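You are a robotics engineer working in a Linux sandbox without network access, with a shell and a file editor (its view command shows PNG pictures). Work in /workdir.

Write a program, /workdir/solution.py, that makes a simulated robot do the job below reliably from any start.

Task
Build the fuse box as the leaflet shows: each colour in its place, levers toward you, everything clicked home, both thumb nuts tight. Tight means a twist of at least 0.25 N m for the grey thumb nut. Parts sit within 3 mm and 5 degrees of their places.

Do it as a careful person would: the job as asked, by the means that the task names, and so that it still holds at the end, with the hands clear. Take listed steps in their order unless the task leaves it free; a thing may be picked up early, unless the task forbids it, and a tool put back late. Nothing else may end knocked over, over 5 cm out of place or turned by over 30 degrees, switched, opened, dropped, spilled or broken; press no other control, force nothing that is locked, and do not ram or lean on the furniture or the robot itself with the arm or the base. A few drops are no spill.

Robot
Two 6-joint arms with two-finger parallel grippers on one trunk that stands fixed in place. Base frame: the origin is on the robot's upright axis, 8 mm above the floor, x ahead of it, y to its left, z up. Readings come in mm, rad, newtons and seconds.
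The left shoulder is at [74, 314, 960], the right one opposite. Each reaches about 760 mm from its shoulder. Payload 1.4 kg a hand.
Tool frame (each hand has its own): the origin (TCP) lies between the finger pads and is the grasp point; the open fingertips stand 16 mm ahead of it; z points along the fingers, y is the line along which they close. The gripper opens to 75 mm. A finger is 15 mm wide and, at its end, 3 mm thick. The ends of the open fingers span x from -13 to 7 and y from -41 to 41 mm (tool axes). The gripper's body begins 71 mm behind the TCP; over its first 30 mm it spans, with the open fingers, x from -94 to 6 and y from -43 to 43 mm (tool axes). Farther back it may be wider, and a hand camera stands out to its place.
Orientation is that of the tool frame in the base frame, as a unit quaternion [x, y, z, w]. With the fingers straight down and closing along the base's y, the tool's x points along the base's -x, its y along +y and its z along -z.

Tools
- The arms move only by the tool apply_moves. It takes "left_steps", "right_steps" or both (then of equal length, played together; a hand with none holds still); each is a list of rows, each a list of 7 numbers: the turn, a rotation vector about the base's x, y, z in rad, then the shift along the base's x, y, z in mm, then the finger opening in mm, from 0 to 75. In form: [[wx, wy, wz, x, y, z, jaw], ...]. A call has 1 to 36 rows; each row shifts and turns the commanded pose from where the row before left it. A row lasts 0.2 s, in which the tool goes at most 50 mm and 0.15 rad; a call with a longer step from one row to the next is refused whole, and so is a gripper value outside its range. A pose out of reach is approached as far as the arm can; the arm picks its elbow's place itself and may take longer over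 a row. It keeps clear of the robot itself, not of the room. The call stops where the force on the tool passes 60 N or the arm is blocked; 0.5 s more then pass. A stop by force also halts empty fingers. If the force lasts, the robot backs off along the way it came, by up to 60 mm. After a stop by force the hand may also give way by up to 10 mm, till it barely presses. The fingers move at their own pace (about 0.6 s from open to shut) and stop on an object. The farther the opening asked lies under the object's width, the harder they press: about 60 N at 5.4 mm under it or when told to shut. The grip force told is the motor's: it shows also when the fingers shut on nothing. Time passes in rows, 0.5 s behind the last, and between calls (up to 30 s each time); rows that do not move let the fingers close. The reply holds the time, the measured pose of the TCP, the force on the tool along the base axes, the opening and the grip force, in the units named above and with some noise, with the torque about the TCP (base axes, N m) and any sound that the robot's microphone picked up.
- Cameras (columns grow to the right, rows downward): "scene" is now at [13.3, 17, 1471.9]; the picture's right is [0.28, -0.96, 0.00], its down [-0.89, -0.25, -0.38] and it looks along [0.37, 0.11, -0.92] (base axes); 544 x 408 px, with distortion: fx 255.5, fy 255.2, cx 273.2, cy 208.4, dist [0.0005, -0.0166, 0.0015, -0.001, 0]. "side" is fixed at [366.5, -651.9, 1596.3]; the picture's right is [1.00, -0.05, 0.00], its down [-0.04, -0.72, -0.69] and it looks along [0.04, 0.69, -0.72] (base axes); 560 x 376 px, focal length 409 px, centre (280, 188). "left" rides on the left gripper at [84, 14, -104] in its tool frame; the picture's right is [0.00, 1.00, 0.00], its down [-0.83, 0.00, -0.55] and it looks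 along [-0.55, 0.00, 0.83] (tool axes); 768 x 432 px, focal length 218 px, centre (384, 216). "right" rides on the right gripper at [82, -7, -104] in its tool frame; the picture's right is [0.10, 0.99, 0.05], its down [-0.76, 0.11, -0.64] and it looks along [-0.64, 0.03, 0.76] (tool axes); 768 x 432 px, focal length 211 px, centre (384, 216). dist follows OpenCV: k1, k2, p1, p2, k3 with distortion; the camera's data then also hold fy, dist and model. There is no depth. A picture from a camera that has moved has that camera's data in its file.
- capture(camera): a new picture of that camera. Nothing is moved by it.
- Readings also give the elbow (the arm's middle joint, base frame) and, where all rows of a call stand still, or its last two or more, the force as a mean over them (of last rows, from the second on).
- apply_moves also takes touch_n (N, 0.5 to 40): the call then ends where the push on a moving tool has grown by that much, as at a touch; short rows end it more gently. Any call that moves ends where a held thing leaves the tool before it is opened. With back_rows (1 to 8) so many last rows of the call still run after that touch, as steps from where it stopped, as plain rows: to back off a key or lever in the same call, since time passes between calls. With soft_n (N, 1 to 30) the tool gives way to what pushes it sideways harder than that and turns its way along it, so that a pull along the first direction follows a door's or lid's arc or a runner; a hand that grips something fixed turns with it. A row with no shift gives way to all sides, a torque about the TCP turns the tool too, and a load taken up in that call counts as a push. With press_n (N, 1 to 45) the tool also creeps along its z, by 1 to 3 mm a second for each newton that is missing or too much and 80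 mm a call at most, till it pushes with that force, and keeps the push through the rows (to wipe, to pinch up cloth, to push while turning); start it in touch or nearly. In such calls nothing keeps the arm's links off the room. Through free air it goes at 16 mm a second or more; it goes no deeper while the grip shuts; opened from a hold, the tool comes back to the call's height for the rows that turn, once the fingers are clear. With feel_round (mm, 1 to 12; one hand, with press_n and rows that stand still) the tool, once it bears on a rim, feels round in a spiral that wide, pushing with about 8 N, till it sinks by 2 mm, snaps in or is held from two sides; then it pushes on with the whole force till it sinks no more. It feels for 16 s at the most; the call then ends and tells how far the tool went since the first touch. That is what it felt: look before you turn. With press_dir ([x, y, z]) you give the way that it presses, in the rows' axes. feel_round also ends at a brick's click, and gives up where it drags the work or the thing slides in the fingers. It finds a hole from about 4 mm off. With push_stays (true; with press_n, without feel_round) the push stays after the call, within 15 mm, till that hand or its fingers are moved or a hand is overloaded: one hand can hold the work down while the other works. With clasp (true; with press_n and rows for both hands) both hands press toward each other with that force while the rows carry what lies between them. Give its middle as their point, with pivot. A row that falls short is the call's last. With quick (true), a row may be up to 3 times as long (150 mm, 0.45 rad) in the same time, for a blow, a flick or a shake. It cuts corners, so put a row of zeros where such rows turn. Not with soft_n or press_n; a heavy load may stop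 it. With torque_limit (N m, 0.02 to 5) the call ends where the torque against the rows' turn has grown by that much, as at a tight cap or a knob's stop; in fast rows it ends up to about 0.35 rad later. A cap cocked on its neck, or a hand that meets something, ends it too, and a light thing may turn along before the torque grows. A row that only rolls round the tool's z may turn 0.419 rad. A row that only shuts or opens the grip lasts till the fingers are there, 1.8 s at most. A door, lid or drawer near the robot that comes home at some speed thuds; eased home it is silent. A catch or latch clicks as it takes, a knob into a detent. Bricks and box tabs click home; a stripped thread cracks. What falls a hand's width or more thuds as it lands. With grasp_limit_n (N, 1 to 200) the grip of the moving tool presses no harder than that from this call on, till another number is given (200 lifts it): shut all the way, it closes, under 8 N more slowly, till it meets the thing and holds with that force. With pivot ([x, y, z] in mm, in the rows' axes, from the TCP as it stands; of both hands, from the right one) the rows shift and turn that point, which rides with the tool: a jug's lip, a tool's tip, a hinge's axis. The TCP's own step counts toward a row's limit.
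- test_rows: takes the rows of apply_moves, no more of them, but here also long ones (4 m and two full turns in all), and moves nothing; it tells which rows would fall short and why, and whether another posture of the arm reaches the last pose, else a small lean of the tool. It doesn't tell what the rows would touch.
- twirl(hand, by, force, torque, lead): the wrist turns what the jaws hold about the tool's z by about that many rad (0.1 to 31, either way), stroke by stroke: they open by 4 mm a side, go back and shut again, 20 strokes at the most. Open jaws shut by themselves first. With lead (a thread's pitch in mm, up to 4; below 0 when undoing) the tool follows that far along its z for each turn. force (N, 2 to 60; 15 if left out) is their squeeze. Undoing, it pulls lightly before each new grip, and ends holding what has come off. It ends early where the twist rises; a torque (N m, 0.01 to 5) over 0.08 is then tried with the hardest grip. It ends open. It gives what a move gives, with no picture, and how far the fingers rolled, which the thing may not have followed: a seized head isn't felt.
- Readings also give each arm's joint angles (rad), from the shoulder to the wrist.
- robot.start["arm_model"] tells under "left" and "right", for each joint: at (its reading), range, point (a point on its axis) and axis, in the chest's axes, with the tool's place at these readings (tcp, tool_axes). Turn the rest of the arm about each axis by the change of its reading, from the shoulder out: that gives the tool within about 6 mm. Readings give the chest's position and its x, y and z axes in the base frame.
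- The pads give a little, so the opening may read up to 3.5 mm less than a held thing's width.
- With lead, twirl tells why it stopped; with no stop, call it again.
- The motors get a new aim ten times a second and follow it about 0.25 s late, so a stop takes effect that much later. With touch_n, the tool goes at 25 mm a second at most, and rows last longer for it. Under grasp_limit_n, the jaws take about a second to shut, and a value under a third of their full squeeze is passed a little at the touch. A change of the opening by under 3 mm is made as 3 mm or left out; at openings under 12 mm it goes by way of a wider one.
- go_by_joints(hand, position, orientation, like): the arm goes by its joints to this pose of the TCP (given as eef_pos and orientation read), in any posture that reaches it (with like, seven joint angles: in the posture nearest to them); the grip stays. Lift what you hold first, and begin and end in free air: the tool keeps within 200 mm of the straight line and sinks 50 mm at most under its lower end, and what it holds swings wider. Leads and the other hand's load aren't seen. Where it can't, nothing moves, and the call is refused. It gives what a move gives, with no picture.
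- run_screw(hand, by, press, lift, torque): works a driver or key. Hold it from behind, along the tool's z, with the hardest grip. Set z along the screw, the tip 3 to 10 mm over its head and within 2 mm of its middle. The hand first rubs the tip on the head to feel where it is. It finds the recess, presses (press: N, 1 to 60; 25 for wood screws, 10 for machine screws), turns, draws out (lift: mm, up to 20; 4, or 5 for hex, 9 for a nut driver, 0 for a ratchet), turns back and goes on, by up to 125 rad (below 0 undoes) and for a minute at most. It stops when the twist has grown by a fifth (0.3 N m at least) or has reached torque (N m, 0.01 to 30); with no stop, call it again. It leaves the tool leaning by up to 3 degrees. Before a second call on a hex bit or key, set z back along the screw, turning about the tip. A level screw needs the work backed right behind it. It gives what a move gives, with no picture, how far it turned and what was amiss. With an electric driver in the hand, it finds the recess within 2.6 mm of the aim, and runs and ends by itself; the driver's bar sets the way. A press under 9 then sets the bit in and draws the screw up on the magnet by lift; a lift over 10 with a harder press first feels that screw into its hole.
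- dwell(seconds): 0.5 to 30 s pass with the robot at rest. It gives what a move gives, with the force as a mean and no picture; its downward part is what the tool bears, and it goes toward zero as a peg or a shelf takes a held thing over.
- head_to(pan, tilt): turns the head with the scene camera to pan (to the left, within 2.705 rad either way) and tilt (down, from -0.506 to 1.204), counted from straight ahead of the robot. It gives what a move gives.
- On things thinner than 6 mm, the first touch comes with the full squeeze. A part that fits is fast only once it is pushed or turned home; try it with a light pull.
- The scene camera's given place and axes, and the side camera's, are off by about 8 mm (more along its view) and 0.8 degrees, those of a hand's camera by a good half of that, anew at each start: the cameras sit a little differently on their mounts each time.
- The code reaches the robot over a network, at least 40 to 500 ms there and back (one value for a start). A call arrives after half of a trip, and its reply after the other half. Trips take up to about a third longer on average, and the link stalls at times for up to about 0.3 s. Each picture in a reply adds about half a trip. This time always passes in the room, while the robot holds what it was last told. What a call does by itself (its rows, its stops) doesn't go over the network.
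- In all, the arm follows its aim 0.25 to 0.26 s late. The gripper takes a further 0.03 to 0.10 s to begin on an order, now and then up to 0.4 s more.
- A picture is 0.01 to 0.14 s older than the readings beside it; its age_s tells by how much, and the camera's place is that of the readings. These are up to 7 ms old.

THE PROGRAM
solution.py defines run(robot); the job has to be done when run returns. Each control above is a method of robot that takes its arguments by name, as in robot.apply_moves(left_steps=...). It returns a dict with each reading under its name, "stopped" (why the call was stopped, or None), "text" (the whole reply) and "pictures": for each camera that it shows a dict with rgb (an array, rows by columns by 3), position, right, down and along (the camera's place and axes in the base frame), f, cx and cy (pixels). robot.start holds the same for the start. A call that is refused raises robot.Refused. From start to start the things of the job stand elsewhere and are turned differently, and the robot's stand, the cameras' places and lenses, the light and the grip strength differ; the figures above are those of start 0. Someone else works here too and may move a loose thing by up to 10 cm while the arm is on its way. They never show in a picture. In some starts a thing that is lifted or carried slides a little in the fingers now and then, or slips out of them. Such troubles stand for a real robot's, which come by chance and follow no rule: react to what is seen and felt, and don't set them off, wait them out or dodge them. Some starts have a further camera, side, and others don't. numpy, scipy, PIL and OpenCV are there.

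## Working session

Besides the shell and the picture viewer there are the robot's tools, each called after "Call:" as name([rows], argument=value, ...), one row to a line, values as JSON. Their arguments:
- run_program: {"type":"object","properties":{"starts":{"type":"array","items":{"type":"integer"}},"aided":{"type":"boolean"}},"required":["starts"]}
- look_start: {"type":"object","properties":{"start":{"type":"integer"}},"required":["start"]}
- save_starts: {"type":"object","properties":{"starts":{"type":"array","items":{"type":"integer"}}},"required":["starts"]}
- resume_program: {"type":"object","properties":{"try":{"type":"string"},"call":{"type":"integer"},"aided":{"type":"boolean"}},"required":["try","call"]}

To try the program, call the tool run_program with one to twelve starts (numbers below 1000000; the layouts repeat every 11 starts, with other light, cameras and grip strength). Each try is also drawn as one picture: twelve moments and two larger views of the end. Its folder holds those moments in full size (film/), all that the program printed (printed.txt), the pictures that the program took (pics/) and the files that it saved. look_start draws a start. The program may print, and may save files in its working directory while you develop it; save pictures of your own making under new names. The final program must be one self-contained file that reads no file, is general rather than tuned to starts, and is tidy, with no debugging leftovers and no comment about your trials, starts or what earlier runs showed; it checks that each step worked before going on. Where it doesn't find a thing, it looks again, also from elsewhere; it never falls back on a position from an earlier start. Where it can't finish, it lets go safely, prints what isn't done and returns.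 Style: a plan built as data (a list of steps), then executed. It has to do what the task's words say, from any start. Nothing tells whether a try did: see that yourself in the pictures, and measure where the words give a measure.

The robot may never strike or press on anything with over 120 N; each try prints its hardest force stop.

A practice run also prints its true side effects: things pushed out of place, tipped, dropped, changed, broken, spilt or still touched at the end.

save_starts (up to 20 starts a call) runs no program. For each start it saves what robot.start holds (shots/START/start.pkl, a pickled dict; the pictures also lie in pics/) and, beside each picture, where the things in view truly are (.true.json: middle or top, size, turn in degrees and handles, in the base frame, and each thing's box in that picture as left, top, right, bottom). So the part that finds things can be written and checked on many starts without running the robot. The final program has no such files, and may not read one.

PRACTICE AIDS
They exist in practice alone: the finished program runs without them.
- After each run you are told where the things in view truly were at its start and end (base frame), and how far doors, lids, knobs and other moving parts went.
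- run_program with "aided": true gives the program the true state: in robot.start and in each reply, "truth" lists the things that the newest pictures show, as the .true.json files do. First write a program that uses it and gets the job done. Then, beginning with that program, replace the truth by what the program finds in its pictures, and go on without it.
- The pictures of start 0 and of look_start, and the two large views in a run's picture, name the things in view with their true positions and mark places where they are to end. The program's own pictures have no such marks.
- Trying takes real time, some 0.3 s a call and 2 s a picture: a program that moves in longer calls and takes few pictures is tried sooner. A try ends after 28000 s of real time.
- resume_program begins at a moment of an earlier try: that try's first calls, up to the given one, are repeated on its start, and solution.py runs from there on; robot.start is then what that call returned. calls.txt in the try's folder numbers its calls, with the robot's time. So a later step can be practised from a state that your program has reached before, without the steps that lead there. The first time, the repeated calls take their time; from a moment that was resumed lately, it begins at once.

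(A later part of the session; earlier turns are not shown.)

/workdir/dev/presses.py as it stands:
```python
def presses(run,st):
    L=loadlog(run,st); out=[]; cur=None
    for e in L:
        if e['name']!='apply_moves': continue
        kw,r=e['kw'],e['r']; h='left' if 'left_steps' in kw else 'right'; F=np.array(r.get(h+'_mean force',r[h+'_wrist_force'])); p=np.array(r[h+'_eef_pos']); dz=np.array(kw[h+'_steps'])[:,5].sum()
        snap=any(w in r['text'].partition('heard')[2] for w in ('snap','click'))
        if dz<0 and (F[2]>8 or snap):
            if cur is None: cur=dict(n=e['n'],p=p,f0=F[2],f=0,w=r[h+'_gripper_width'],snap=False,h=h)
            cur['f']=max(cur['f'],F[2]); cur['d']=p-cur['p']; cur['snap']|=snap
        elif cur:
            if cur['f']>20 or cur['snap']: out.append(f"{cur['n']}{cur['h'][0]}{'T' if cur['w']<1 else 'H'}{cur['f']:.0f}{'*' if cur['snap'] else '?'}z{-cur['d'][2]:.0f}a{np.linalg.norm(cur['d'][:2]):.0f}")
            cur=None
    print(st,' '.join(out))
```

```bash
cd /workdir && cat src/h_plan.py
```

```text
# --------------------------------------------------------------------------------------------
# Free space, grasps and routes
# --------------------------------------------------------------------------------------------

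MARGINS = ((1, 0), (2, 0), (4, 0), (7, 2), (8, 8), (16, 16))       # aside and up
BARE, SLIM, FAIR, SAFE, CLEAR, WIDE = range(6)


def skin(solids, spacing):
    """Points all over the faces of some solids."""
    points = []
    for low, high, _ in solids:
        sides = [(low[i - 1], low[i], high[i], high[i - 1]) for i in range(len(low))]
        for a, b, c, d in sides + [ring[::len(ring) // 4] for ring in (low, high)]:
            u, v = (np.linspace(0, 1, int(np.linalg.norm(ends, axis=1).max() / spacing) + 2)
                    for ends in ([b - a, c - d], [d - a, c - b]))
            u, v = u[:, None, None], v[:, None]
            points.append(((a + u * (b - a)) * (1 - v) + (d + u * (c - d)) * v).reshape(-1, 3))
    return np.unique(np.vstack(points).round(1), axis=0).astype(np.float32)


@cache
def hand_points():
    """Groups of points on a shut hand: where, how they move with the opening, and which margins they want."""
    body = [block((-94, 6), 43, (-101, -71), 'hand'), block((0, 85), 15, (-121, -110), 'hand'),
            *moved(shift(85, 0, -105) @ turn('y', -36), [block(11, 23, (-24, -2), 'hand')]),
            drum(-44, 0, 29, (-130, -101), 'hand', 8), drum(-44, 0, 42, (-205, -130), 'hand', 8)]
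    groups = [(skin(fingers_model(0, [0]), 3), 0.5, (BARE, SLIM, FAIR)),
              (skin(fingers_model(0, [1]), 5), 0.5, (BARE, SLIM, FAIR)),
              (skin(fingers_model(0, [2, 3]), 10), 0.5, (FAIR, CLEAR, CLEAR)),
              (skin(body, 16), 0, (SAFE, CLEAR, WIDE))]
    return [(points.T, np.sign(points[:, 1]) * np.float32(rate), margins) for points, rate, margins in groups]


WRIST_MOTOR = skin([drum(0, 0, 41, (0, 82), 'hand', 8)], 20)


def motor_poses(side, poses):
    """For tool poses: those of the wrist's motor, which stands out away from the arm's root."""
    axes, poses = linkage(side, joints(side, poses)[0])[2], poses @ shift(WRIST)
    poses[:, :3, :3] = np.stack([axes[:, 3], np.cross(axes[:, 3], axes[:, 4]), -axes[:, 4]], -1)
    return poses


class Relief:
    """The heights of some items over a grid of 1 mm, grown by each of the margins."""

    def __init__(self, items, frame):
        self.into = inv(frame)
        corners = np.vstack([apply(self.into @ T, shape.corners) for shape, T in items])
        self.into = shift(*(20 - np.floor(corners.min(0)[:2])), 0) @ self.into
        heights = np.full((np.ptp(corners, axis=0)[:2] + 42).astype(int), -1e4, np.float32)
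        for shape, T in items:
            corners, planes = apply(self.into @ T, shape.corners), shape.planes @ inv(self.into @ T)
            for s in range(len(shape.solids)):
                self._raise(heights, corners[slice(*shape.first_corner[s:s + 2])],
                            planes[slice(*shape.first_face[s:s + 2])])
        self.grown = [cv2.dilate(heights, np.ones((2 * aside + 1,) * 2, np.uint8)) + up for aside, up in MARGINS]

    @staticmethod
    def _raise(heights, corners, planes):
        (x0, y0, _), (x1, y1, _) = corners.min(0).astype(int), corners.max(0).astype(int) + 2
        x, y = np.ogrid[x0:x1, y0:y1]
        outline = cv2.convexHull(corners[:, :2].astype(np.float32))[:, 0]
        top = np.full((x1 - x0, y1 - y0), corners[:, 2].max(), np.float32)
        for a, b, c, d in planes[planes[:, 2] > 0.2]:
            np.minimum(top, -a / c * x - (b * y + d) / c, out=top)
        for (ax, ay), (bx, by) in zip(outline, np.roll(outline, -1, 0)):
            top[(bx - ax) * (y - ay) < (by - ay) * (x - ax)] = -1e4
        np.maximum(heights[x0:x1, y0:y1], top, out=heights[x0:x1, y0:y1])

    def _over(self, points, margins):
        """For each margin, the heights over it of points given by pose, axis and point."""
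        rows, columns = self.grown[0].shape
        x, y = (np.clip(points[:, k] + 0.5, 0, top - 1).astype(np.int32) for k, top in enumerate((rows, columns)))
        cell = x * columns + y
        return [points[:, 2] - self.grown[m].take(cell) for m in margins]

    def over(self, poses, points, margin):
        M = self.into @ poses
        return self._over(M[:, :3, :3] @ points.T + M[:, :3, 3:], [margin])[0]

    def cost(self, poses, openings, least=BARE):
        """How tight it is for a hand at each pose: zero if it is well clear, infinite if it would touch."""
        M, openings = (self.into @ poses)[:, :3].astype(np.float32), np.broadcast_to(np.float32(openings), len(poses))
        cost = np.zeros(len(poses))
        for points, rate, margins in hand_points():
            left = np.flatnonzero(np.isfinite(cost))
            places = M[left, :, :3] @ points + M[left, :, 3:] + (M[left, :, 1] * openings[left, None])[..., None] * rate
            touch, tight, near = (h.min(1) for h in self._over(places, [max(m, least) for m in margins]))
            cost[left] += np.where(touch < 0, np.inf, 1.5 * (tight < 0) + 0.7 * (near < 0))
        for side in SIDES:
            left = np.flatnonzero(np.isfinite(cost))
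            cost[left[self.over(motor_poses(side, poses[left]), WRIST_MOTOR, max(SAFE, least)).min(1) < 0]] = np.inf
        return cost


TIP = 14.8
PAD = np.array([[-5.9, TIP], [5.8, TIP], [7.6, 1.8], [-17.5, 1.8]])     # its outline in the tool's x and z
PAD_MIDDLE = np.array([-1.5, 0, 8.5])


class Grasps:
    """The ways to hold a kind of part: tool poses in its frame, with widths, openings and costs."""

    def __init__(self, kind, scale):
        self.shape = Shape(kind.solids, scale)
        found = [grasp for patch in kind.patches for grasp in self._on_patch(patch, scale, kind.slants)]
        self.poses, self.widths, self.skews, self.costs = map(np.array, zip(*found))
        self.openings = np.maximum(self.widths + 9, 15)
        self.points = self.poses[:, :3] @ [*PAD_MIDDLE, 1]
        self.costs += kind.heft * np.linalg.norm(self.points - self.shape.middle, axis=1)

    @staticmethod
    def _on_patch(patch, scale, slants):
        ranges = np.array([span(patch.x), span(patch.y), span(patch.z)]) * scale
        axis = 'xyz'.index(patch.axis)
        plane, width = [(axis + 1) % 3, (axis + 2) % 3], np.ptp(ranges[axis])
        pad = np.mgrid[-17:8, -0.5:TIP:1].reshape(2, -1).T
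        pad = pad[(pad[:, 0] > 0.9 * pad[:, 1] - 19.1) & (pad[:, 0] < 7.9 - 0.14 * pad[:, 1])]
        sizes = np.ptp(ranges[plane], axis=1)
        enough = min(70, 0.25 * sizes.prod(), 5 * sizes.min())
        for angle, sign in itertools.product(np.arange(slants) * 2 * np.pi / slants, (-1, 1)):
            y, z = sign * np.eye(3)[axis], [np.cos(angle), np.sin(angle)] @ np.eye(3)[plane]
            R = np.c_[np.cross(y, z), y, z]
            choices = []
            for k in plane:
                size, ahead = np.ptp(ranges[k]), np.sign(z[k])
                count = 1 if size < 36 else 3 if size < 90 else 7
                spots = ranges[k].mean() + (np.arange(count) - count // 2) * (size - 16) / max(count - 1, 1)
                choices.append(list(spots - R[k] @ PAD_MIDDLE))
                if size < 36 and abs(z[k]) > 0.2:
                    lead = (ahead * PAD @ R[k, ::2]).max()
                    depths = [size - 0.7, size - 2.5] if size < 15 else [7, 9, 11, 15] + [24] * int(abs(z[k]) < 0.8)
                    choices[-1] += [ranges[k].mean() + ahead * (depth - size / 2 - lead) for depth in depths]
            for place in itertools.product(*choices):
                on = pad @ R[plane][:, ::2].T + place
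                on = on[((on > ranges[plane, 0]) & (on < ranges[plane, 1])).all(1)]
                if len(on) >= enough:
                    G = pose(R, ranges.mean(1))
                    G[plane, 3] = place
                    yield G, width, patch.skews, patch.cost + patch.fussy * np.sin(2 * angle) ** 2 + 150 / len(on)

    @cache
    def _open(self, up):
        R = pose(Rotation.align_vectors([UP], [up])[0].as_matrix())
        return np.isfinite(Relief([(self.shape, R)], np.eye(4)).cost(R @ self.poses, self.openings))

    def askew(self, T, degrees):
        """Tool poses and openings for a part at T, swung about a line through the pads where that is allowed."""
        tools, pads = T @ self.poses, apply(T, self.points)
        for axis, direction in zip('xy', T[:3].T):
            some = self.skews == axis
            tools[some, :3, :3] = spin(direction * degrees * DEG) @ tools[some, :3, :3]
        tools[:, :3, 3] = pads - tools[:, :3, :3] @ PAD_MIDDLE
        return tools, self.openings + (self.skews == 'y') * 14 * abs(np.tan(degrees * DEG))

    def open_at(self, T):
        """Which grasps can be reached from above, as far as the part itself goes, when it has this pose."""
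        k = np.argmax(abs(T[2, :3]))
        return self._open(tuple(np.eye(3)[k] * np.sign(T[2, k]))) & (self.poses[:, :3, 2] @ T[2, :3] < -0.2)


@cache
def grasps_of(kind, scale):
    return Grasps(KINDS[kind], scale)


def note_slide(part):
    """Tells whether a part sits in the fingers otherwise than planned, and if so, plans with it as it sits."""
    distance, angle = apart(inv(part.rel) @ shift(PAD_MIDDLE), part.hold @ shift(PAD_MIDDLE))
    if slid := distance > 4 or angle > 7:
        part.hold = inv(part.rel)
    return slid


def flat_pose(world, part):
    """A part's pose, set exactly on the ground, if it is seen to lie there on its broadest face."""
    T, size = part.pose, part.shape.high - part.shape.low
    normal = T[:3, size.argmin()] * np.sign(T[2, size.argmin()])
    centre = np.r_[part.centre[:2], world.ground(part.centre)[0] + size.min() / 2]
    flat = pose(spin(np.cross(normal, UP)) @ T[:3, :3], centre) @ shift(-part.shape.middle)
    return flat if normal[2] > 0.98 and abs(apply(flat - T, part.shape.corners)[:, 2]).max() < 5 else None


def raised(T, height):
    return shift(0, 0, height) @ T


def reach_cost(hand, poses):
    q, margin = hand.reach(poses)
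    return np.where((margin > 1) & (np.sin(q[..., 4]) > 0.3), 10 / np.maximum(margin, 1), np.inf)


BALLS = np.array([[-2, 0, 5, 16], [-10, 0, -20, 23], [-20, 0, -50, 33], [-38, 0, -86, 69], [-42, 0, -160, 66],
                  [80, 0, -105, 28]], float)     # centres and radii of balls that hold a hand


def hand_balls(poses):
    return [(poses[:, :3] @ [x, y, z, 1], radius) for x, y, z, radius in BALLS]


def arm_balls(side, poses):
    points = linkage(side, joints(side, poses)[0])[1]
    return hand_balls(poses) + [(points[:, 2] + k / 5 * (points[:, 3] - points[:, 2]), radius)
                                for k, radius in enumerate((75, 55, 50, 58, 78, 82))]


def least_gap(first, second):
    """The least distance between two sets of balls, for each pair of their poses."""
    return np.min([cdist(a, b) - r - s for a, r in first for b, s in second], axis=0)


@dataclass
class Leg:
    """One action on a part's way: 'drag', 'pick', 'lay', 'pass' or 'fit'."""
    action: str
    pose: np.ndarray = None     # of the part; for 'fit' it is counted from the part's place
    hand: Hand = None           # the hand that takes it
    grasp: int = None
    skew: float = 0.0
    tool: np.ndarray = None     # the tool's pose on it, and the way by which it is dragged
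    way: np.ndarray = None
    cost: float = 0.0
    then: 'Leg' = None          # what follows if the part comes to sit in the fingers as meant


class Route:
    """Finds the next leg for a part toward a goal, or with none, into a hand.

    A hold is a hand and a grasp; costs are arrays over all holds."""
    LAY, PASS = 6.0, 14.0

    def __init__(self, world, part, goal=None, shunned=(), without=()):
        self.world, self.part, self.goal, self.kind = world, part, goal, KINDS[part.kind]
        self.grasps, self.hands = grasps_of(part.kind, world.scale), list(world.hands.values())
        self.relief, self.poses = world.relief([part, *without]), self.grasps.poses.copy()
        self.taking = self.grasps.costs + np.zeros((2, 1))
        for hand, grasp in shunned:
            self.taking[self.hands.index(hand)] += 4 * np.exp(-self.unlike(self.poses[grasp]) / 15)
        flat = flat_pose(world, part)
        self.held, self.flat, self.place = None, flat is not None, part.pose if flat is None else flat
        if part.parent in self.hands:
            self.held = self.hands.index(part.parent), part.grasp
            note_slide(part)
            self.poses[part.grasp] = part.hold

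    def unlike(self, G):
        return np.linalg.norm((self.poses - G)[:, :3] * [30, 30, 30, 1], axis=(1, 2))

    def at(self, T, relief, skew=None):
        """The cost of each hold when the part has this pose."""
        cost, some = np.full((2, len(self.poses)), np.inf), self.grasps.open_at(T)
        tools, openings = T @ self.poses, self.grasps.openings
        if skew is not None:
            tools, openings = self.grasps.askew(T, skew)
            tools, some = off_ground(self.world, tools, openings), some & ((self.grasps.skews != '') | (skew == 0))
        if self.held:
            own = tools[self.held[1]]
            some[self.held[1]] = own[2, 2] < -0.1 and abs(own[2, 1]) < 0.45
        some = np.flatnonzero(some)
        for i, hand in enumerate(self.hands):
            cost[i, some] = np.maximum(reach_cost(hand, tools[some]), reach_cost(hand, raised(tools[some], 35)))
        if relief:
            some = np.flatnonzero(np.isfinite(cost).any(0))
            cost[:, some] += np.maximum(relief.cost(tools[some], openings[some]), relief.cost(tools[some], self.grasps.widths[some]))
        return cost + 1.5 * (1 + tools[:, 2, 2])

    def pick_ups(self, place, skews=(0, -6, 6, -13, 13, -20, 20, -27, 27, -34, 34)):
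        """The ways to take the part from a place: its pose (or a twin), a skew, and the costs."""
        rates = np.where(self.grasps.skews == 'y', 0.025, 0.01)
        return [(place @ twin, skew, self.at(place @ twin, self.relief, skew) + self.taking + rates * skew ** 2)
                for twin in self.kind.twins for skew in (skews if any(self.grasps.skews) else [0])]

    def cost_beside(self, other, T):
        """The cost of taking the part from where it lies once another part stands at T."""
        relief = self.world.relief([self.part, other], [(other.shape, T)])
        return min((self.at(self.place @ twin, relief, 0) + self.taking).min() for twin in self.kind.twins)

    def slides(self):
        """The ways in which the part can slide over level ground, each in two stretches; short ones first."""
        shape, axes = self.part.shape, self.world.board.pose[:3, :2].T
        foot = apply(self.place, skin([block(*zip(shape.low + 4, shape.high - 4), 'hand')], 8)) * [1, 1, 0]
        under, beside = (-self.relief.over(np.eye(4)[None], foot, margin)[0] for margin in (BARE, FAIR))
        foot[:, 2] = max(self.world.ground(self.part.centre)[0], under.min())
        foot = foot[beside < max(foot[0, 2], beside.min()) + 0.6]       # it may slide along what it lies against
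        grid = np.moveaxis(np.mgrid[-70:71, -20:21], 0, -1) * 10
        poses = np.array([shift(step @ axes) for step in grid.reshape(-1, 2)])
        close, wide = (self.relief.over(poses, foot, margin).reshape(*grid.shape[:2], -1) for margin in (BARE, WIDE))
        overhang = (close > 2.5).mean(2)
        narrow = (close.min(2) > -0.6) & (overhang <= 1.1 * overhang[70, 20])
        roomy = narrow & (wide.min(2) > -16.6)

        def reached(free, axis):
            blocks = np.cumsum(~free, axis)
            return free & (blocks == blocks.take([free.shape[axis] // 2], axis))

        ways = []
        for first, second in ((0, 1), (1, 0)):
            ends = reached(narrow, first).take([narrow.shape[second] // 2], second) & (reached(roomy, second) | (grid[..., second] == 0))
            ways += [(end[first] * axes[first], end[second] * axes[second]) for end in grid[ends] if end[first] and not (end % 20).any()]
        return sorted(ways, key=lambda way: np.linalg.norm(way, axis=1).sum())

    def drag(self, limit):
        """A leg that slides the part toward a place where it is taken at a cost under the limit."""
        best = None
        for way in self.slides():
            cost = self.kind.drag * (1 + np.linalg.norm(way, axis=1).sum() / 180)
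            if cost + self.taking.min() > limit:
                break
            cost += min(costs.min() for *_, costs in self.pick_ups(shift(sum(way)) @ self.place, (0, -20, 20)))
            leg = cost < limit and self.fingertip_leg(way[0])
            if leg:
                best, limit, leg.cost = leg, cost, cost + self.LAY
        return best

    def fingertip_leg(self, way):
        """The leg in which a fingertip on the part's bulkiest solid draws it farthest along a straight way."""
        shape, T, legs = self.part.shape, self.place, []
        centre, half = (a[np.argmax(shape.boxes[1].prod(1))] for a in shape.boxes)
        length, ahead = min(np.linalg.norm(way), 200), unit(way)
        points = np.unique(centre + np.outer(np.linspace(-1, 1, 9), np.maximum(half - max(half.min(), 7), 0) * (half == half.max())), axis=0)
        height = np.ptp(apply(T, shape.corners)[:, 2])
        points = apply(T, points) - np.clip(0.75 * height - 6, 0.8, 7) * ahead     # so that it does not tip over
        points = points[self.world.ground(points)[0] == self.world.ground(points)[0].max()]
        points[:, 2] -= Relief([(shape, T)], np.eye(4)).over(np.eye(4)[None], points, FAIR)[0]
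        levers = points - apply(T, centre)
        swerves = abs(levers @ np.cross(UP, ahead)) / 12 + np.maximum(-levers @ ahead, 0) / 50
        for hand in self.hands:
            tools = np.vstack([on_tiptoe(facing(hand.side, point + ahead * length / 3) @ LEANS, point) for point in points])
            costs = np.repeat(swerves, len(LEANS))
            for distance in np.arange(0, length + 1, 10):
                poses = shift(ahead * distance) @ tools
                cost = np.maximum(reach_cost(hand, poses), reach_cost(hand, raised(poses, -12))) + 3 * (1 + tools[:, 2, 2])
                cost[np.isfinite(cost)] += self.relief.cost(poses[np.isfinite(cost)], 0, SLIM)
                tools, costs = tools[np.isfinite(cost)], np.maximum(cost, costs)[np.isfinite(cost)]
                tools, costs = tools[np.argsort(costs)[:600]], np.sort(costs)[:600]
                if distance and len(costs):
                    legs.append(Leg('drag', T, hand, tool=tools[0], way=ahead * distance, cost=costs[0] + 8 * length / distance))
        return min(legs, key=lambda leg: leg.cost, default=None)

    def free_places(self, rest):
        """Poses on free level ground for the part, lying in this way."""
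        shape, board = self.part.shape, self.world.board.pose
        spots = np.mgrid[250:520:20, -460:461:20, 0:1].reshape(3, -1).T.astype(float)
        spots[:, 2] = self.world.ground(spots)[0]
        poses = np.array([shift(spot) for spot in spots])
        ring = skin([drum(0, 0, min(shape.radius, 60) + 45, (30, 31), 'hand', 8)], 25)
        crowded = 90 * (self.relief.over(poses, ring, WIDE).min(1) < 0)
        foot = skin([block(*abs(apply(rest, shape.corners)[:, :2]).max(0), (0, 0), 'hand')], 12)
        for heading in range(0, 360, 30):
            poses[:, :3, :3] = (board @ turn('z', heading))[:3, :3]
            level = self.relief.over(poses, foot, CLEAR).min(1) > -9
            borne = self.relief.over(poses, foot * 0.9, BARE).max(1) < 1
            for anchor in ([350, 0], [360, 220], [360, -220]):
                cost = np.where(level & borne, np.linalg.norm(spots[:, :2] - anchor, axis=1) + crowded, np.inf)
                if np.isfinite(cost.min()):
                    yield poses[np.argmin(cost)] @ rest

    def resting(self, turned):
        """The pose of the part, so turned, on level ground at the origin."""
        T = pose(turned[:3, :3]) @ shift(-self.part.shape.middle)
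        return raised(T, -apply(T, self.part.shape.corners)[:, 2].min())

    def lay_bys(self):
        """Poses in which the part could be laid to be taken anew, with rough costs."""
        floor = Relief([(Shape([block(270, 270, (-9, 0), 'wood')]), np.eye(4))], np.eye(4))
        for rest in map(self.resting, self.kind.lays or self.kind.rests):
            low = floor.cost(rest @ self.poses, self.grasps.openings)
            yield from ((T, self.at(T, None) + low) for T in self.free_places(rest))

    def put_down(self):
        """A leg that lays a held part on free ground, as low as it can be brought, however it then falls."""
        hand, found = self.part.parent, []
        for pitch in range(-60, 46, 15):
            rest = self.resting(turn('y', 180 - pitch) @ self.part.rel)
            rest = raised(rest, max(2 - apply(rest @ inv(self.part.rel), hand.fingers.shape.corners)[:, 2].min(), 0))
            poses = np.array(list(self.free_places(rest))).reshape(-1, 4, 4)
            tools = poses @ inv(self.part.rel)
            costs = reach_cost(hand, tools) + self.relief.cost(tools, hand.width + 9) + apply(rest, self.part.shape.middle)[2] / 3
            costs += 0.4 * (abs(poses[:, 1, 3]) < 100)      # the middle is where parts change hands
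            costs += (1 - poses[:, :3, 0] @ self.part.pose[:3, 0]) * self.part.shape.radius / 100
            found += [Leg('lay', T, cost=cost) for T, cost in zip(poses, costs)]
        if not found:
            raise Setback(f'there is no room to lay the {self.part.kind} down')
        return min(found, key=lambda leg: leg.cost)

    def passes(self, givers, value):
        """For the holds in `givers`: the cost onward if the other hand takes the part in the air, and how."""
        air = np.tile(shift(420, 0, self.world.board.pose[2, 3] + 190), (500, 1, 1))
        air[:, :3, :3] = Rotation.random(len(air), random_state=0).as_matrix()
        air = air @ shift(-self.part.shape.middle)
        cost, legs = np.full(value.shape, np.inf), {}
        for i, j in ((0, 1), (1, 0)):
            onward = value[j] + self.taking[j]
            gives, takes = np.flatnonzero(givers[i]), np.argsort(onward)[:min(300, np.isfinite(onward).sum())]
            if not len(gives) or not len(takes):
                continue
            ease = []
            for hand, some in ((self.hands[i], gives), (self.hands[j], takes)):
                tools = air[:, None] @ self.poses[some]
                inward = -np.sign(ROOT[hand.side][1]) * tools[..., 1, 2]
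                easy = (tools[..., 2, 2] < -0.15) & (inward > 0.1) & (tools[..., 0, :] @ [*WRIST - 60 * UP, 1] > 240)
                for back in (0, 60):
                    easy[easy] = reach_cost(hand, tools[easy] @ shift(0, 0, -back)) < 0.4
                ease.append(easy)
            common = ease[0].T.astype(np.float32) @ ease[1]
            room = least_gap(hand_balls(self.poses[gives]), hand_balls(self.poses[takes]))
            total = np.where((common > 0) & (room > 3), onward[takes] + 15 / np.maximum(room, 3) + 2 / (common + 1), np.inf)
            for a, b in enumerate(total.argmin(1)):
                cost[i, gives[a]] = total[a, b] + self.PASS
                legs[i, gives[a]] = Leg('pass', air[np.argmax(ease[0][:, a] & ease[1][:, b])], self.hands[j], takes[b])
        return cost, legs

    def next_leg(self):
        pick_ups = [] if self.held else self.pick_ups(self.place)
        start = np.min([cost for *_, cost in pick_ups] + [self.taking + np.inf], axis=0)
        if self.held:
            start[self.held] = 0
        elif start.min() > self.taking.min() + self.kind.drag + (2 if self.flat else 20) and (leg := self.drag(start.min())):
            return leg
        value, leg_for = min(self.stages(start), key=lambda stage: (start + stage[0]).min())
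        hold = np.unravel_index(np.argmin(start + value), start.shape)
        if not np.isfinite((start + value)[hold]):
            return None
        if self.held:
            leg = leg_for(hold)
        else:
            T, skew, _ = min(pick_ups, key=lambda way: way[2][hold])
            leg = Leg('pick', T, self.hands[hold[0]], hold[1], skew, then=leg_for(hold))
        leg.cost = (start + value)[hold]
        return leg

    def stages(self, start):
        """The costs onward with ever more changes of hold, each with a function that tells the first leg."""
        if self.goal is None:
            return [(0, lambda hold: None)]
        off_middle = np.linalg.norm((self.grasps.points - self.part.shape.middle)[:, :2], axis=1)
        ends = np.array([self.at(self.goal @ twin, self.relief) for twin in self.kind.twins])
        ends += 0.03 * (off_middle - off_middle.min()) + 2 * (1 + self.poses[:, 2, 2])
        value = ends.min(0)
        stages = [(value, lambda hold: Leg('fit', self.kind.twins[ends[:, hold[0], hold[1]].argmin()]))]
        if (start + value).min() > start.min() + value.min() + self.LAY or not np.isfinite((start + value).min()):
            stages += self.detours(start, value)
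        return stages

    def detours(self, start, direct):
        """The stages in which the part is laid down and taken anew, or passed from hand to hand."""
        poses, costs = map(np.array, zip(*self.lay_bys()))
        checked, stages = set(), []

        def lay(value):
            while True:
                onward = (costs + value + self.taking).min((1, 2)) + self.LAY
                total = costs + onward[:, None, None]
                best = np.argmin((total + start).min((1, 2)))
                if best in checked:
                    stages.append((total.min(0), lambda hold: Leg('lay', poses[total[:, hold[0], hold[1]].argmin()])))
                    return np.minimum(value, total.min(0))
                checked.add(best)
                costs[best] = self.at(poses[best], self.relief)

        once = lay(direct)
        value = lay(once)
        if (start + value).min() > start.min() + direct.min() + self.PASS + self.LAY:
            givers = np.isfinite(start) | np.isfinite(costs).any(0) & (self.taking < self.taking.min() + 5)
            cost, legs = self.passes(givers & (once > direct.min() + self.PASS), once)
            stages.append((cost, lambda hold: legs[hold]))
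            lay(lay(np.minimum(value, cost)))
        return stages


def first_move(world, part, loose, goal=None, shunned=()):
    """The cost of bringing a part, and what to move first, by which leg: it may pay to clear loose neighbours away."""
    def plan(without):
        leg = Route(world, part, goal, shunned, without).next_leg()
        return leg.cost if leg else np.inf, part, leg

    own, loose = plan([]), [other for other in loose if other is not part]
    extent = 2.5 * part.shape.radius + (150 if own[0] < 2 * Route.PASS else 330)
    near = [other for other in loose if np.linalg.norm(other.centre - part.centre) + other.shape.radius < extent]
    if not near or own[0] < 2 * Route.LAY or (free := plan(near)[0]) + Route.LAY + 3 >= own[0]:
        return own
    for other in sorted(near, key=lambda other: -other.shape.radius):
        if plan([each for each in near if each is not other])[0] < free + 2:
            near.remove(other)
    ways = [first_move(world, other, loose) for other in near]
    if not ways or (total := free + sum(Route.LAY + way[0] for way in ways)) >= own[0]:
        return own
    return total, *min(ways, key=lambda way: way[0])[1:]


def facing(side, point):
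    """The tool at a point, fingers down, camera toward the arm's root."""
    x, y, _ = np.asarray(point) - ROOT[side]
    return shift(point) @ turn('z', np.arctan2(y, x) / DEG) @ turn('y', 180)


LEANS = np.array([turn('x', side) @ turn('y', -pitch) @ turn('z', roll) for side in (0, -12, 12, -24, 24)
                  for pitch in range(0, 65, 4) for roll in range(-105, 106, 15)])      # of a tool that faces a point


def lowest_tip(tools):
    """The point (tool frame) with which the shut fingertips would touch level ground."""
    return np.clip(-8 * tools[..., 2, :3], -1, 1) * [5.8, 2.4, 0] + TIP * UP


def on_tiptoe(tools, point):
    """The tool poses, shifted so that their shut fingertips touch a point."""
    tools = tools.copy()
    tools[:, :3, 3] = point - np.einsum('nij,nj->ni', tools[:, :3, :3], lowest_tip(tools))
    return tools


def off_ground(world, tools, openings):
    """The tool poses, raised a little where the fingertips would scrape."""
    tools, cant = tools.copy(), abs(tools[:, 2, 1])
    tips = tools[:, 2, 3] + (tools[:, 2, :3:2] @ PAD.T).min(1) - cant * (openings / 2 + 3.4)
    tools[:, 2, 3] += np.clip(world.ground(tools[:, :3] @ [0, 0, TIP, 1])[0] + 0.2 - tips, 0, 1.5 + 12 * cant)
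    return tools
```

```bash
cd /workdir && ./q "
L=loadlog(30,80); moves(L,'fuse box cover'); calls(L,1016,1045)
show(L,[1011,1015,1021,1024,1025,1027],win=None,s=1,mode='over',cols=2)" | cut -c1-200; cat src/c2_kinds.py
```

```text
3 [555.0, -375.0, 771.0] 79.0 0 [743.0, 800.0]
1021 [639.0, -312.0, 771.0] 105.0 0 [743.0, 800.0]
1024 [645.0, -297.0, 771.0] 106.0 0 [743.0, 800.0]
1026 [641.0, -298.0, 771.0] 108.0 0 [743.0, 800.0]
1035 [644.0, -304.0, 771.0] 106.0 0 [743.0, 800.0]
1037 [651.0, -315.0, 771.0] 105.0 0 [743.0, 800.0]
1041 [615.0, -521.0, 770.0] 105.0 1 [739.0, 801.0]
1043 [616.0, -523.0, 767.0] 106.0 5 [727.0, 808.0]
1082 [724.0, -1562.0, 23.0] 85.0 0 [-5.0, 51.0]
1016 r 2 [0.0, 0.0, 0.0] {'grasp_limit_n': 200} -> [543.2, -481.7, 797.5] F [1, -1, 1] w 11.0 
1017 r 3 [0.0, -0.0, 3.0]  -> [543.4, -481.7, 798.1] F [-2, 0, -2] w 11.0 
1018 r 4 [0.1, -0.0, 24.0]  -> [543.3, -483.4, 822.1] F [2, -1, 1] w 0.0 stopped in row 4 (right hand): the held thing left the tool; the commanded pose is now the measured one
1019 r 2 [0.0, 0.0, 0.0]  -> [543.3, -483.4, 822.1] F [1, 0, 0] w 0.0 
1020 r 12 [95.7, 272.1, -48.5]  -> [659.7, -222.8, 789.7] F [-4, -8, 14] w 0.0 
1021 cap r  base 0.02
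1022 r 2 [0.0, 0.0, 0.0]  -> [659.8, -222.7, 789.7] F [-4, -7, 13] w 0.0 
1023 r 10 [5.1, 31.0, 1.3]  -> [664.9, -199.2, 790.4] F [-2, -11, 14] w 0.0 
1024 cap r  base 0.08
1025 r 11 [31.5, 55.9, 98.3]  -> [676.0, -123.8, 873.4] F [6, 1, 0] w 15.0 
1026 cap r  base 0.04
1027 r 29 [-5.9, -32.1, 30.1]  -> [670.0, -157.3, 901.8] F [1, 0, -1] w 15.0 
1028 cap r  base 0.11
1029 r 12 [-78.5, 14.1, -1.7]  -> [590.5, -142.7, 900.0] F [4, 2, -2] w 15.0 
1030 cap r  base 0.08
1031 r 23 [24.5, 117.2, 19.2]  -> [616.2, -24.7, 922.1] F [-6, -4, -1] w 15.0 
1032 cap r  base 0.07
1033 r 2 [0.0, 0.0, 0.0]  -> [615.7, -24.9, 920.0] F [2, 1, 0] w 0.0 
1034 r 11 [32.1, -130.2, -143.1]  -> [654.9, -148.4, 791.0] F [-8, 0, 8] w 0.0 
1035 cap r  base 0.18
1036 r 3 [2.4, -13.0, -2.3]  -> [659.8, -157.0, 795.1] F [-2, 2, 10] w 0.0 
1037 cap r  base 0.09
1038 r 36 [-41.7, -207.1, -21.9]  -> [637.3, -360.4, 789.9] F [-1, 5, 19] w 0.0 
1039 r 7 [7.1, 11.9, 16.8]  -> [635.4, -358.4, 792.4] F [-2, 3, 9] w 0.0 
1040 r 4 [0.0, -0.0, 16.0]  -> [622.1, -360.4, 794.0] F [-2, 2, 3] w 0.0 
1041 cap r  base 0.00
1042 r 12 [19.3, 44.8, 97.4]  -> [635.0, -318.9, 883.5] F [6, -2, -2] w 15.0 
1043 cap r  base 0.10
1044 r 28 [-12.3, -29.1, 23.6]  -> [621.5, -348.7, 906.8] F [5, -1, 0] w 15.0 
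1045 cap r  base 0.20


@dataclass
class Patch:
    """A box on a part whose two sides along `axis` can be pinched."""
    axis: str
    x: object
    y: object
    z: object
    cost: float = 0.0
    skews: str = ''         # an axis about which the fingers may be askew at first, as the part will follow
    fussy: float = 0.0      # the cost of coming at it diagonally


@dataclass
class Kind:
    solids: list
    count: int = 1
    paints: tuple = ()      # the colours that it is sought by
    rests: tuple = ()       # the ways in which it can lie, upright first
    twins: tuple = ()       # the turns that leave it as it was
    patches: tuple = ()
    heft: float = 0.01      # cost for each mm that it is held off its middle
    lays: tuple = ()        # the ways in which it is safely laid down, if not all of them
    drag: float = 3.0       # the cost of sliding it, which is high if it tips easily
    slants: int = 24        # from how many directions a patch may be approached
    core: float = None      # the height of the middle of its bulk, if thin parts stand out from that
    period: float = None    # the spacing of features that repeat along it

    @cached_property
    def look_alikes(self):
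        """The turns about its middle that change it, but leave it in about the same space."""
        shape, found = Shape(self.solids), [np.eye(4)]
        size, middle = shape.high - shape.low, shift(shape.middle if self.core is None else self.core * UP)
        for R in Rotation.create_group('O').as_matrix():
            known = any(np.allclose((T @ twin)[:3, :3], R, atol=1e-6) for T in found for twin in self.twins)
            if not known and abs(abs(R @ size) - size).max() < 14:
                found.append(middle @ pose(R) @ inv(middle))
        return found[1:]

    def unlikeliness(self, T):
        """Log odds against a pose: things seldom lie on their heads."""
        return 0.5 * (max((T @ twin)[2, 2] for twin in self.twins) < -0.7)


UPRIGHT = (np.eye(4),)
HALF_TURN = UPRIGHT + (turn('z', 180),)
ROLLED = UPRIGHT + (turn('x', 90), turn('x', 180))
TIPPED = UPRIGHT + (turn('y', 90), turn('y', -90))


def device_kind(solids, count, paint, half, slants=24):
    patches = [Patch('y', half, 21.6, (42.6, 64)), Patch('x', half, 21.6, (40, 64), 0.5),
               Patch('x', half, 43.5, (5, 42.6), 1)]
    patches += [Patch('z', half, (k * 21.6, k * 43.5), (0, 42.6), 1) for k in (-1, 1)]
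    return Kind(solids, count, (paint,), TIPPED, UPRIGHT, patches, 0.02, (), 12, slants)


def busbar_kind(colour):
    teeth = np.arange(-4, 5) * PITCH
    patches = [Patch('y', 78.1, 2.8, (0, 11), 0, 'x')]
    patches += [Patch('z', (x - 6, x + 6), 2.8, (-7.7, 11), 1, 'y', 8) for x in teeth[[0, 1, 7, 8]]]
    return Kind(busbar_model(colour), 1, (colour,), ROLLED, HALF_TURN, patches, lays=(turn('x', 90), turn('x', -90)),
                core=5.5, period=PITCH)


KINDS = {
    'board': Kind(board_model()),
    'base': Kind(base_model()),
    'cover': Kind(cover_model(), 1, ('white',), UPRIGHT, UPRIGHT,
                  [Patch('x', (k * 108.8, k * 119.4), (-37.4, 13.3), (42.9, 57)) for k in (-1, 1)], 0.03),
    'strip': Kind(strip_model(), 1, ('red', 'yellow'), ROLLED[:2] + (turn('x', -90),), UPRIGHT,
                  [Patch('y', 95.7, 7.7, (0, 9.8)), Patch('y', 95.7, 7.7, (3, 9.8)), Patch('z', 95.7, 7.7, (0, 9.8))]),
    **{colour: device_kind(breaker_model(colour, top), ROW.count(colour), colour, 8.35)
       for colour, top in dict(blue=69.6, red=70.6, yellow=68.6, green=67.6, orange=66.7).items()},
    'blue busbar': busbar_kind('blue'),
    'brown busbar': busbar_kind('brown'),
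    'earth bar': Kind(earth_model(), 1, ('fir',), ROLLED, HALF_TURN,
                      [Patch('y', 53, 5.5, (0, 10.7)), Patch('z', 48.4, 5.5, (0, 15))], period=SCREW_PITCH),
    'grommet': Kind(grommet_model(), 2, ('black',), ROLLED[:2],
                    HALF_TURN + tuple(shift(0, 0, 16.2) @ turn(axis, 180) for axis in 'xy'),
                    [Patch(axis, 17.2, 5.6, (0, 16.2), cost) for axis, cost in dict(y=0, x=1.5, z=1).items()], drag=12),
    'switch': device_kind(switch_model(), 1, 'white', 17, 48),
    'nut': Kind(nut_model(), 2, ('slate',), ROLLED + (turn('x', 50),), tuple(turn('z', a) for a in range(0, 360, 15)),
                [Patch('y', 5, 13, (6.3, 17))], 0.1, TIPPED, 20, 90, 11.6),
}Traceback (most recent call last):
  File "/workdir/dev/q.py", line 1, in <module>
    exec(open('/workdir/dev/lib.py').read()); exec(sys.argv[1])
                                              ~~~~^^^^^^^^^^^^^
  File "<string>", line 3, in <module>
  File "<string>", line 64, in show
  File "<string>", line 53, in eview
KeyError: 'camera'
```

View /workdir/v/a.png

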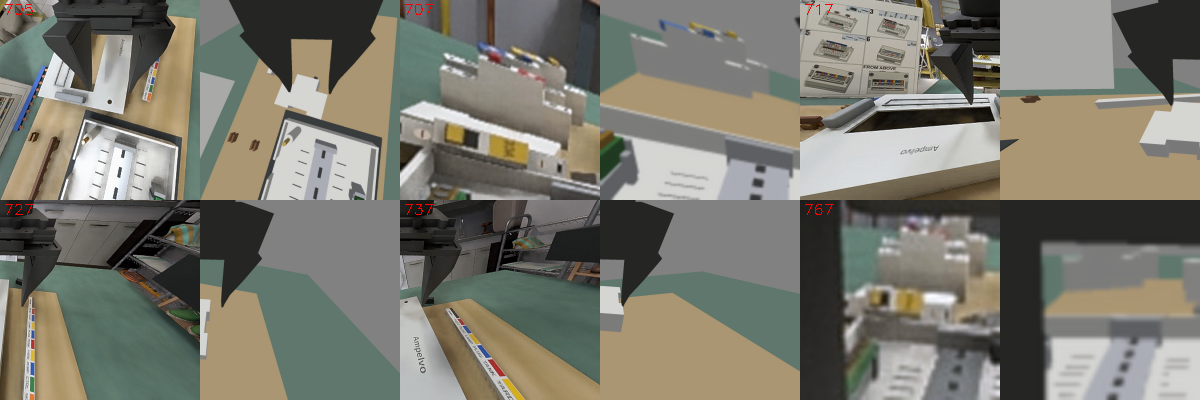

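```bash
cd /workdir && sed -n 31,60p dev/lib.py | cut -c1-220; sed -n 76,130p dev/lib.py | grep -n "^def " ; ./q "
L=loadlog(30,76); moves(L,'brown comb'); print(caps(L,795,814))"
```

```text
    for v,P,T in zip(V,C['poses'],C['tools']):
        v.pose=K@P; v.own=[(Shape(fingers_model(v.w,range(3))),K@T),(Shape(palm_model(v.w)),K@T)]
    sh={k:Shape(KINDS[k].solids,C['scale']) for k in KINDS}
    return V,sh,[(sh['board'],np.eye(4)),(sh['base'],K@C['base']),(Shape(table_model()),np.eye(4))],C
exec(open('/workdir/dev/ckpt.py').read())
def fmt(T): return f"{T[:3,3].round(1).tolist()} {np.degrees(rotvec(T)).round(1).tolist()}"
def ck(run,st,n): return load_state(open(glob.glob(rundir(run,st)+f'/ck{n:04d}_*')[0],'rb').read())
def extra_text(r):
    return ' | '.join(l for l in r['text'].split('\n') if l and l!='taken' and not l.startswith(('left','right','clock','chest','head pan','stops so far')))
def calls(L,a,b,name=None):
    for e in L:
        if not a<=e['n']<=b: continue
        r=e['r']; kw=e['kw']
        if e['name']=='capture':
            s=''
            if name: s=' '.join(f"{t['centre']} y{t['yaw']:.0f} t{t['tilt']} {t['foot_top_z']}" for t in r.get('truth',[]) if name in t['name']).replace('.0','')
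            if 'things' in e:
                B=inv(e['things'][1][1]); s+=''.join(f" | {k} {fmt(B@T)} {n} {u:.2f}" for k,T,n,u,h in e['things'] if h)+f" base {e['things'][1][3]:.2f}"
            print(e['n'],'cap',kw['camera'][0],s); continue
        h=kw.get('hand') or ('left' if 'left_steps' in kw else 'right'); rows=np.array(kw.get(h+'_steps',[[0]*7]),float)
        print(e['n'],h[0],len(rows),rows[:,3:6].sum(0).round(1).tolist(),{k:v for k,v in kw.items() if 'steps' not in k and k!='press_dir'} or '','->',np.array(r[h+'_eef_pos']).tolist(),'F',np.round(r.get(h+'_mean force'
def eview(e):
    c=e['kw']['camera']; v=View(decode(e['r']['pictures'][c]))
    if 'cam' in e: v.pose=e['cam']; v.develop(e['gain'],np.array([e['palette'][i] if n in GROUND else c for i,(n,c) in enumerate(PAINTS.items())],np.float32))
    return v
@cache
def kshape(k,s): return Shape(KINDS[k].solids,s)
def eitems(e):
    B=e['things'][0][1]
    return [(kshape(k,e['scale']),T) for k,T,*_ in e['things']]+[(Shape(fingers_model(w,range(3))+palm_model(w)),T) for T,w in e['hands'].values()]+[(Shape(table_model()),B),(Shape(leaflet_model(208,'white')),B@e['leafle
6:def sounds(L): print([(e['n'],extra_text(e['r'])[:60]) for e in L if extra_text(e['r'])])
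7:def tcalls(L,a,b,name,ref=None):
30:def crops(items,name='a',size=300,cols=4,mode='side',margin=10):
40:def near(L,kind,d=200):
44:def cap(L,n): return min((e for e in L if 'things' in e),key=lambda e:abs(e['n']-n+.1))
45:def resid(L,start):
3 [634.0, 53.0, 757.0] 78.0 7 [747.0, 767.0]
615 [641.0, 51.0, 750.0] 67.0 90 [747.0, 753.0]
[800, 803, 805, 807, 809, 811, 813]
```

```bash
cd /workdir && ls runs/030_start76/ck0[789]* | xargs -n1 basename | tr '\n' ' '; ./q "
L=loadlog(30,76); moves(L,'blue comb'); show(L,[803,805,807,809,988,1000],win=None,s=1,mode='over',cols=2) if 0 else show(L,[803,805,807,809],win=None,s=1,mode='over',cols=2)"; awk -F'[][]' '$2>=560 && $2<=640' runs/030_start76/trace.txt | cut -c1-200
```

```text
ck0717_pick.bin ck0731_lay.bin ck0743_pick.bin ck0757_fit.bin ck0800_pick.bin ck0988_pick.bin 3 [686.0, 35.0, 761.0] -87.0 0 [752.0, 771.0]
1002 [688.0, 33.0, 762.0] -87.0 16 [752.0, 773.0]
1016 [690.0, 32.0, 786.0] -86.0 26 [774.0, 798.0]
1018 [542.0, 32.0, 831.0] -87.0 2 [818.0, 843.0]
1023 [540.0, 29.0, 815.0] -87.0 1 [804.0, 825.0]
1030 [541.0, 31.0, 810.0] -87.0 0 [800.0, 821.0]
1040 [540.0, 30.0, 803.0] -87.0 0 [793.0, 813.0]
1244 [541.0, 32.0, 803.0] -87.0 0 [793.0, 813.0]
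1460 [542.0, 30.0, 803.0] -86.0 0 [793.0, 813.0]
[565] yellow pick c4.8 l at[5,0,65] yy z[0.5,0.0,-0.9] sk0 lean30
[578] yellow fit c0.0
[616] blue pick c5.7 l at[5,0,65] yy z[0.5,0.0,-0.9] sk0 lean30
[630] blue fit c0.0
```

View /workdir/v/a.png

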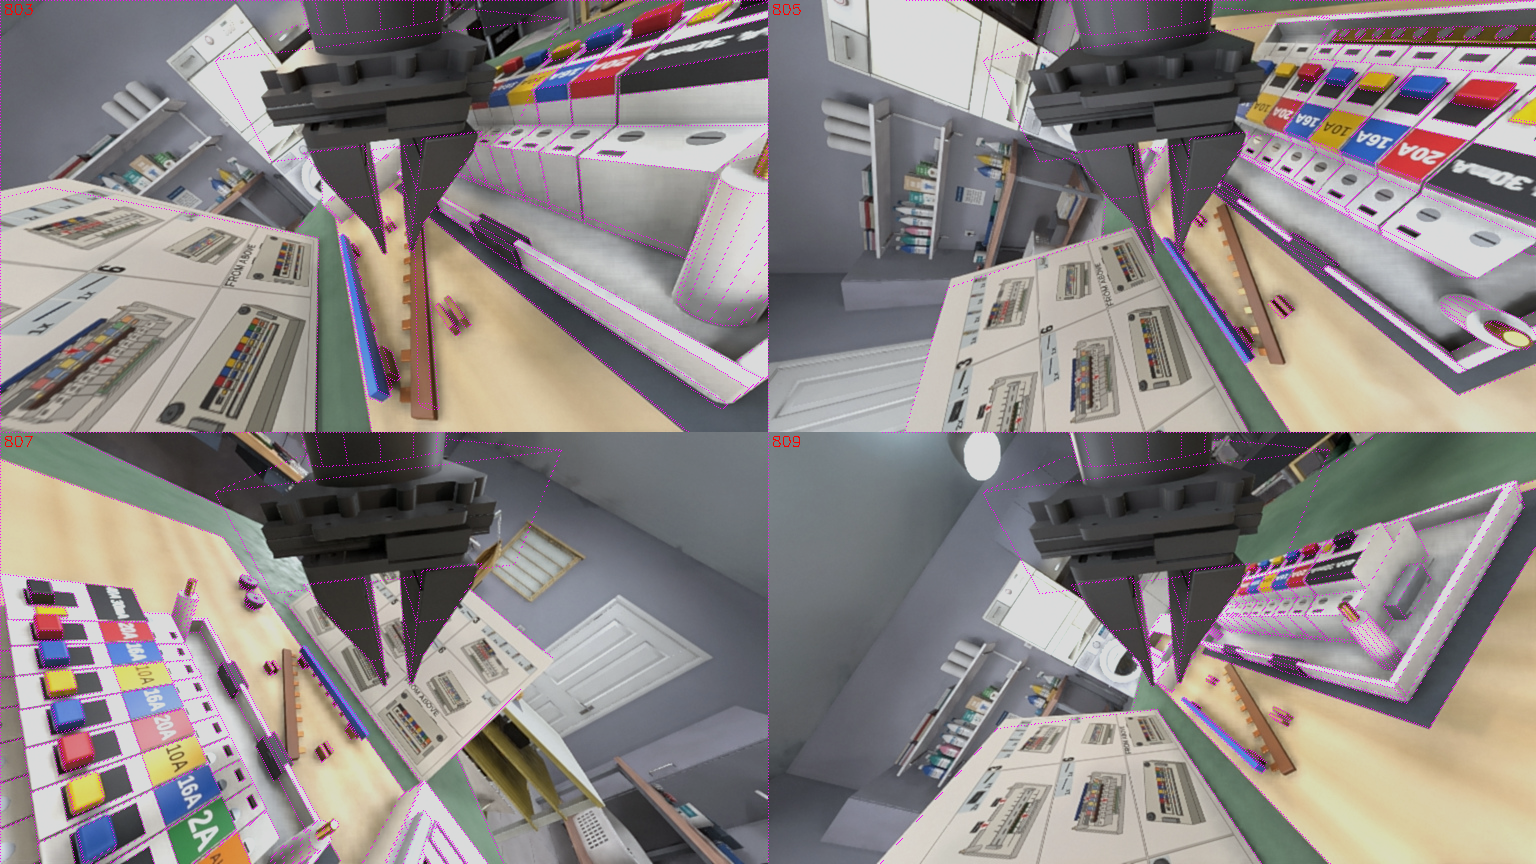

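```bash
cd /workdir && grep -n "^def " dev/lib.py dev/plan_map.py dev/det.py | cut -c1-170; grep -n "def relook" -A14 dev/lib.py | cut -c1-200;  grep -n "def scene" -A10 dev/lib.py | cut -c1-200
```

```text
dev/lib.py:5:def rundir(run,start=None): return glob.glob(f'/workdir/runs/{run:03d}_start'+('*' if start is None else str(start)))[0]
dev/lib.py:6:def overlay(v,E,s=2,win=None,Ms=None):
dev/lib.py:13:def loadlog(run,start=None):
dev/lib.py:17:def decode(p): return dict(p,rgb=cv2.imdecode(p['rgb'],1)[:,:,::-1].copy())
dev/lib.py:18:def logviews(run,st,flipped=False):
dev/lib.py:28:def load9(st):
dev/lib.py:36:def fmt(T): return f"{T[:3,3].round(1).tolist()} {np.degrees(rotvec(T)).round(1).tolist()}"
dev/lib.py:37:def ck(run,st,n): return load_state(open(glob.glob(rundir(run,st)+f'/ck{n:04d}_*')[0],'rb').read())
dev/lib.py:38:def extra_text(r):
dev/lib.py:40:def calls(L,a,b,name=None):
dev/lib.py:52:def eview(e):
dev/lib.py:57:def kshape(k,s): return Shape(KINDS[k].solids,s)
dev/lib.py:58:def eitems(e):
dev/lib.py:61:def show(L,ns,name='a',win=(234,20,534,220),s=2,mode='side',cols=None):
dev/lib.py:74:def moves(L,name,tol=1.6):
dev/lib.py:81:def sounds(L): print([(e['n'],extra_text(e['r'])[:60]) for e in L if extra_text(e['r'])])
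dev/lib.py:82:def tcalls(L,a,b,name,ref=None):
dev/lib.py:105:def crops(items,name='a',size=300,cols=4,mode='side',margin=10):
dev/lib.py:115:def near(L,kind,d=200):
dev/lib.py:119:def cap(L,n): return min((e for e in L if 'things' in e),key=lambda e:abs(e['n']-n+.1))
dev/lib.py:120:def resid(L,start):
dev/lib.py:132:def at(L,ns,point=None,r=60,size=240,cols=5,name='a',model=False,items=None):
dev/lib.py:142:def caps(L,a,b): return [e['n'] for e in L if 'things' in e and a<=e['n']<=b]
dev/lib.py:144:def restore(F,e):
dev/lib.py:154:def relook(run,st,a,b,F=None,out=None):
dev/lib.py:168:def scene(run,st,n,L=None):
dev/plan_map.py:1:def topmap(F,name='a',extra=(),win=(150,850,-520,620),s=1.1,marks=()):
dev/plan_map.py:15:def say(F,part,leg):
dev/plan_map.py:26:def plan_for(F,kind,idx=None):
dev/plan_map.py:32:def slacks(F,p,top=4):
dev/det.py:2:def sv(a):
dev/det.py:12:def svs(): return sorted((os.path.basename(f)[:-4] for f in glob.glob('/workdir/dev/sv/*_*.bin')),key=lambda a:tuple(map(int,a.split('_')))[::-1])
dev/det.py:13:def judge(part,tr):
dev/det.py:19:def detect(a):
dev/det.py:23:def pmap(f,xs):
dev/det.py:27:def closeups(F,V,part,T=None,n=3,size=200,model=True):
dev/det.py:37:def svck(a):
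dev/det.py:39:def aligned(F,tr):
dev/det.py:42:def redetect(a,kinds):
dev/det.py:46:def alike(a,kinds):
dev/det.py:58:def detect(a):
154:def relook(run,st,a,b,F=None,out=None):
155-    """replays the captures after checkpoint a"""
156-    F=F or ck(run,st,a); W=F.world
157-    class R:
158-        def capture(s,camera): return dict(pictures={camera:decode(s.e['r']['pictures'][camera])})
159-    F.robot=R()
160-    for e in loadlog(run,st):
161-        if not a<e['n']<=b: continue
162-        if e['name']!='capture':
163-            for h in F.hands: h.read(e['r'])
164-        else:
165-            F.robot.e=e; h=W.hands[e['kw']['camera']]; t=time.time(); F.look(h)
166-            print(e['n'],h.side[0],'board %d %.2f->%.2f base %.2f->%.2f'%(W.board.shown,e['things'][0][3],W.board.support,e['things'][1][3],W.base.support),'short %.1f'%h.arm.errors[12],h.rel[:3,3
167-    return F
168-def scene(run,st,n,L=None):
168:def scene(run,st,n,L=None):
169-    """crew and view as after capture n"""
170-    L=L or loadlog(run,st); e=cap(L,n); ns=sorted(int(os.path.basename(f)[2:6]) for f in glob.glob(rundir(run,st)+'/ck*')); ns=[k for k in ns if k<e['n']]
171-    F=ck(run,st,ns[-1]); W=F.world
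172-    if [t.kind for t in W.known()]!=[t[0] for t in e['things']]: return None
173-    for t,(k,T,_,_,h) in zip(W.known(),e['things']):
174-        if h: t.parent=W.hands[h]
175-        elif isinstance(t.parent,Hand): t.parent=W.base if abs(apply(inv(W.base.pose),T[:3,3])[:2]/[125,85]).max()<1 else W.board
176-    return (F,*restore(F,e))
177-exec(open('/workdir/dev/plan_map.py').read())
```

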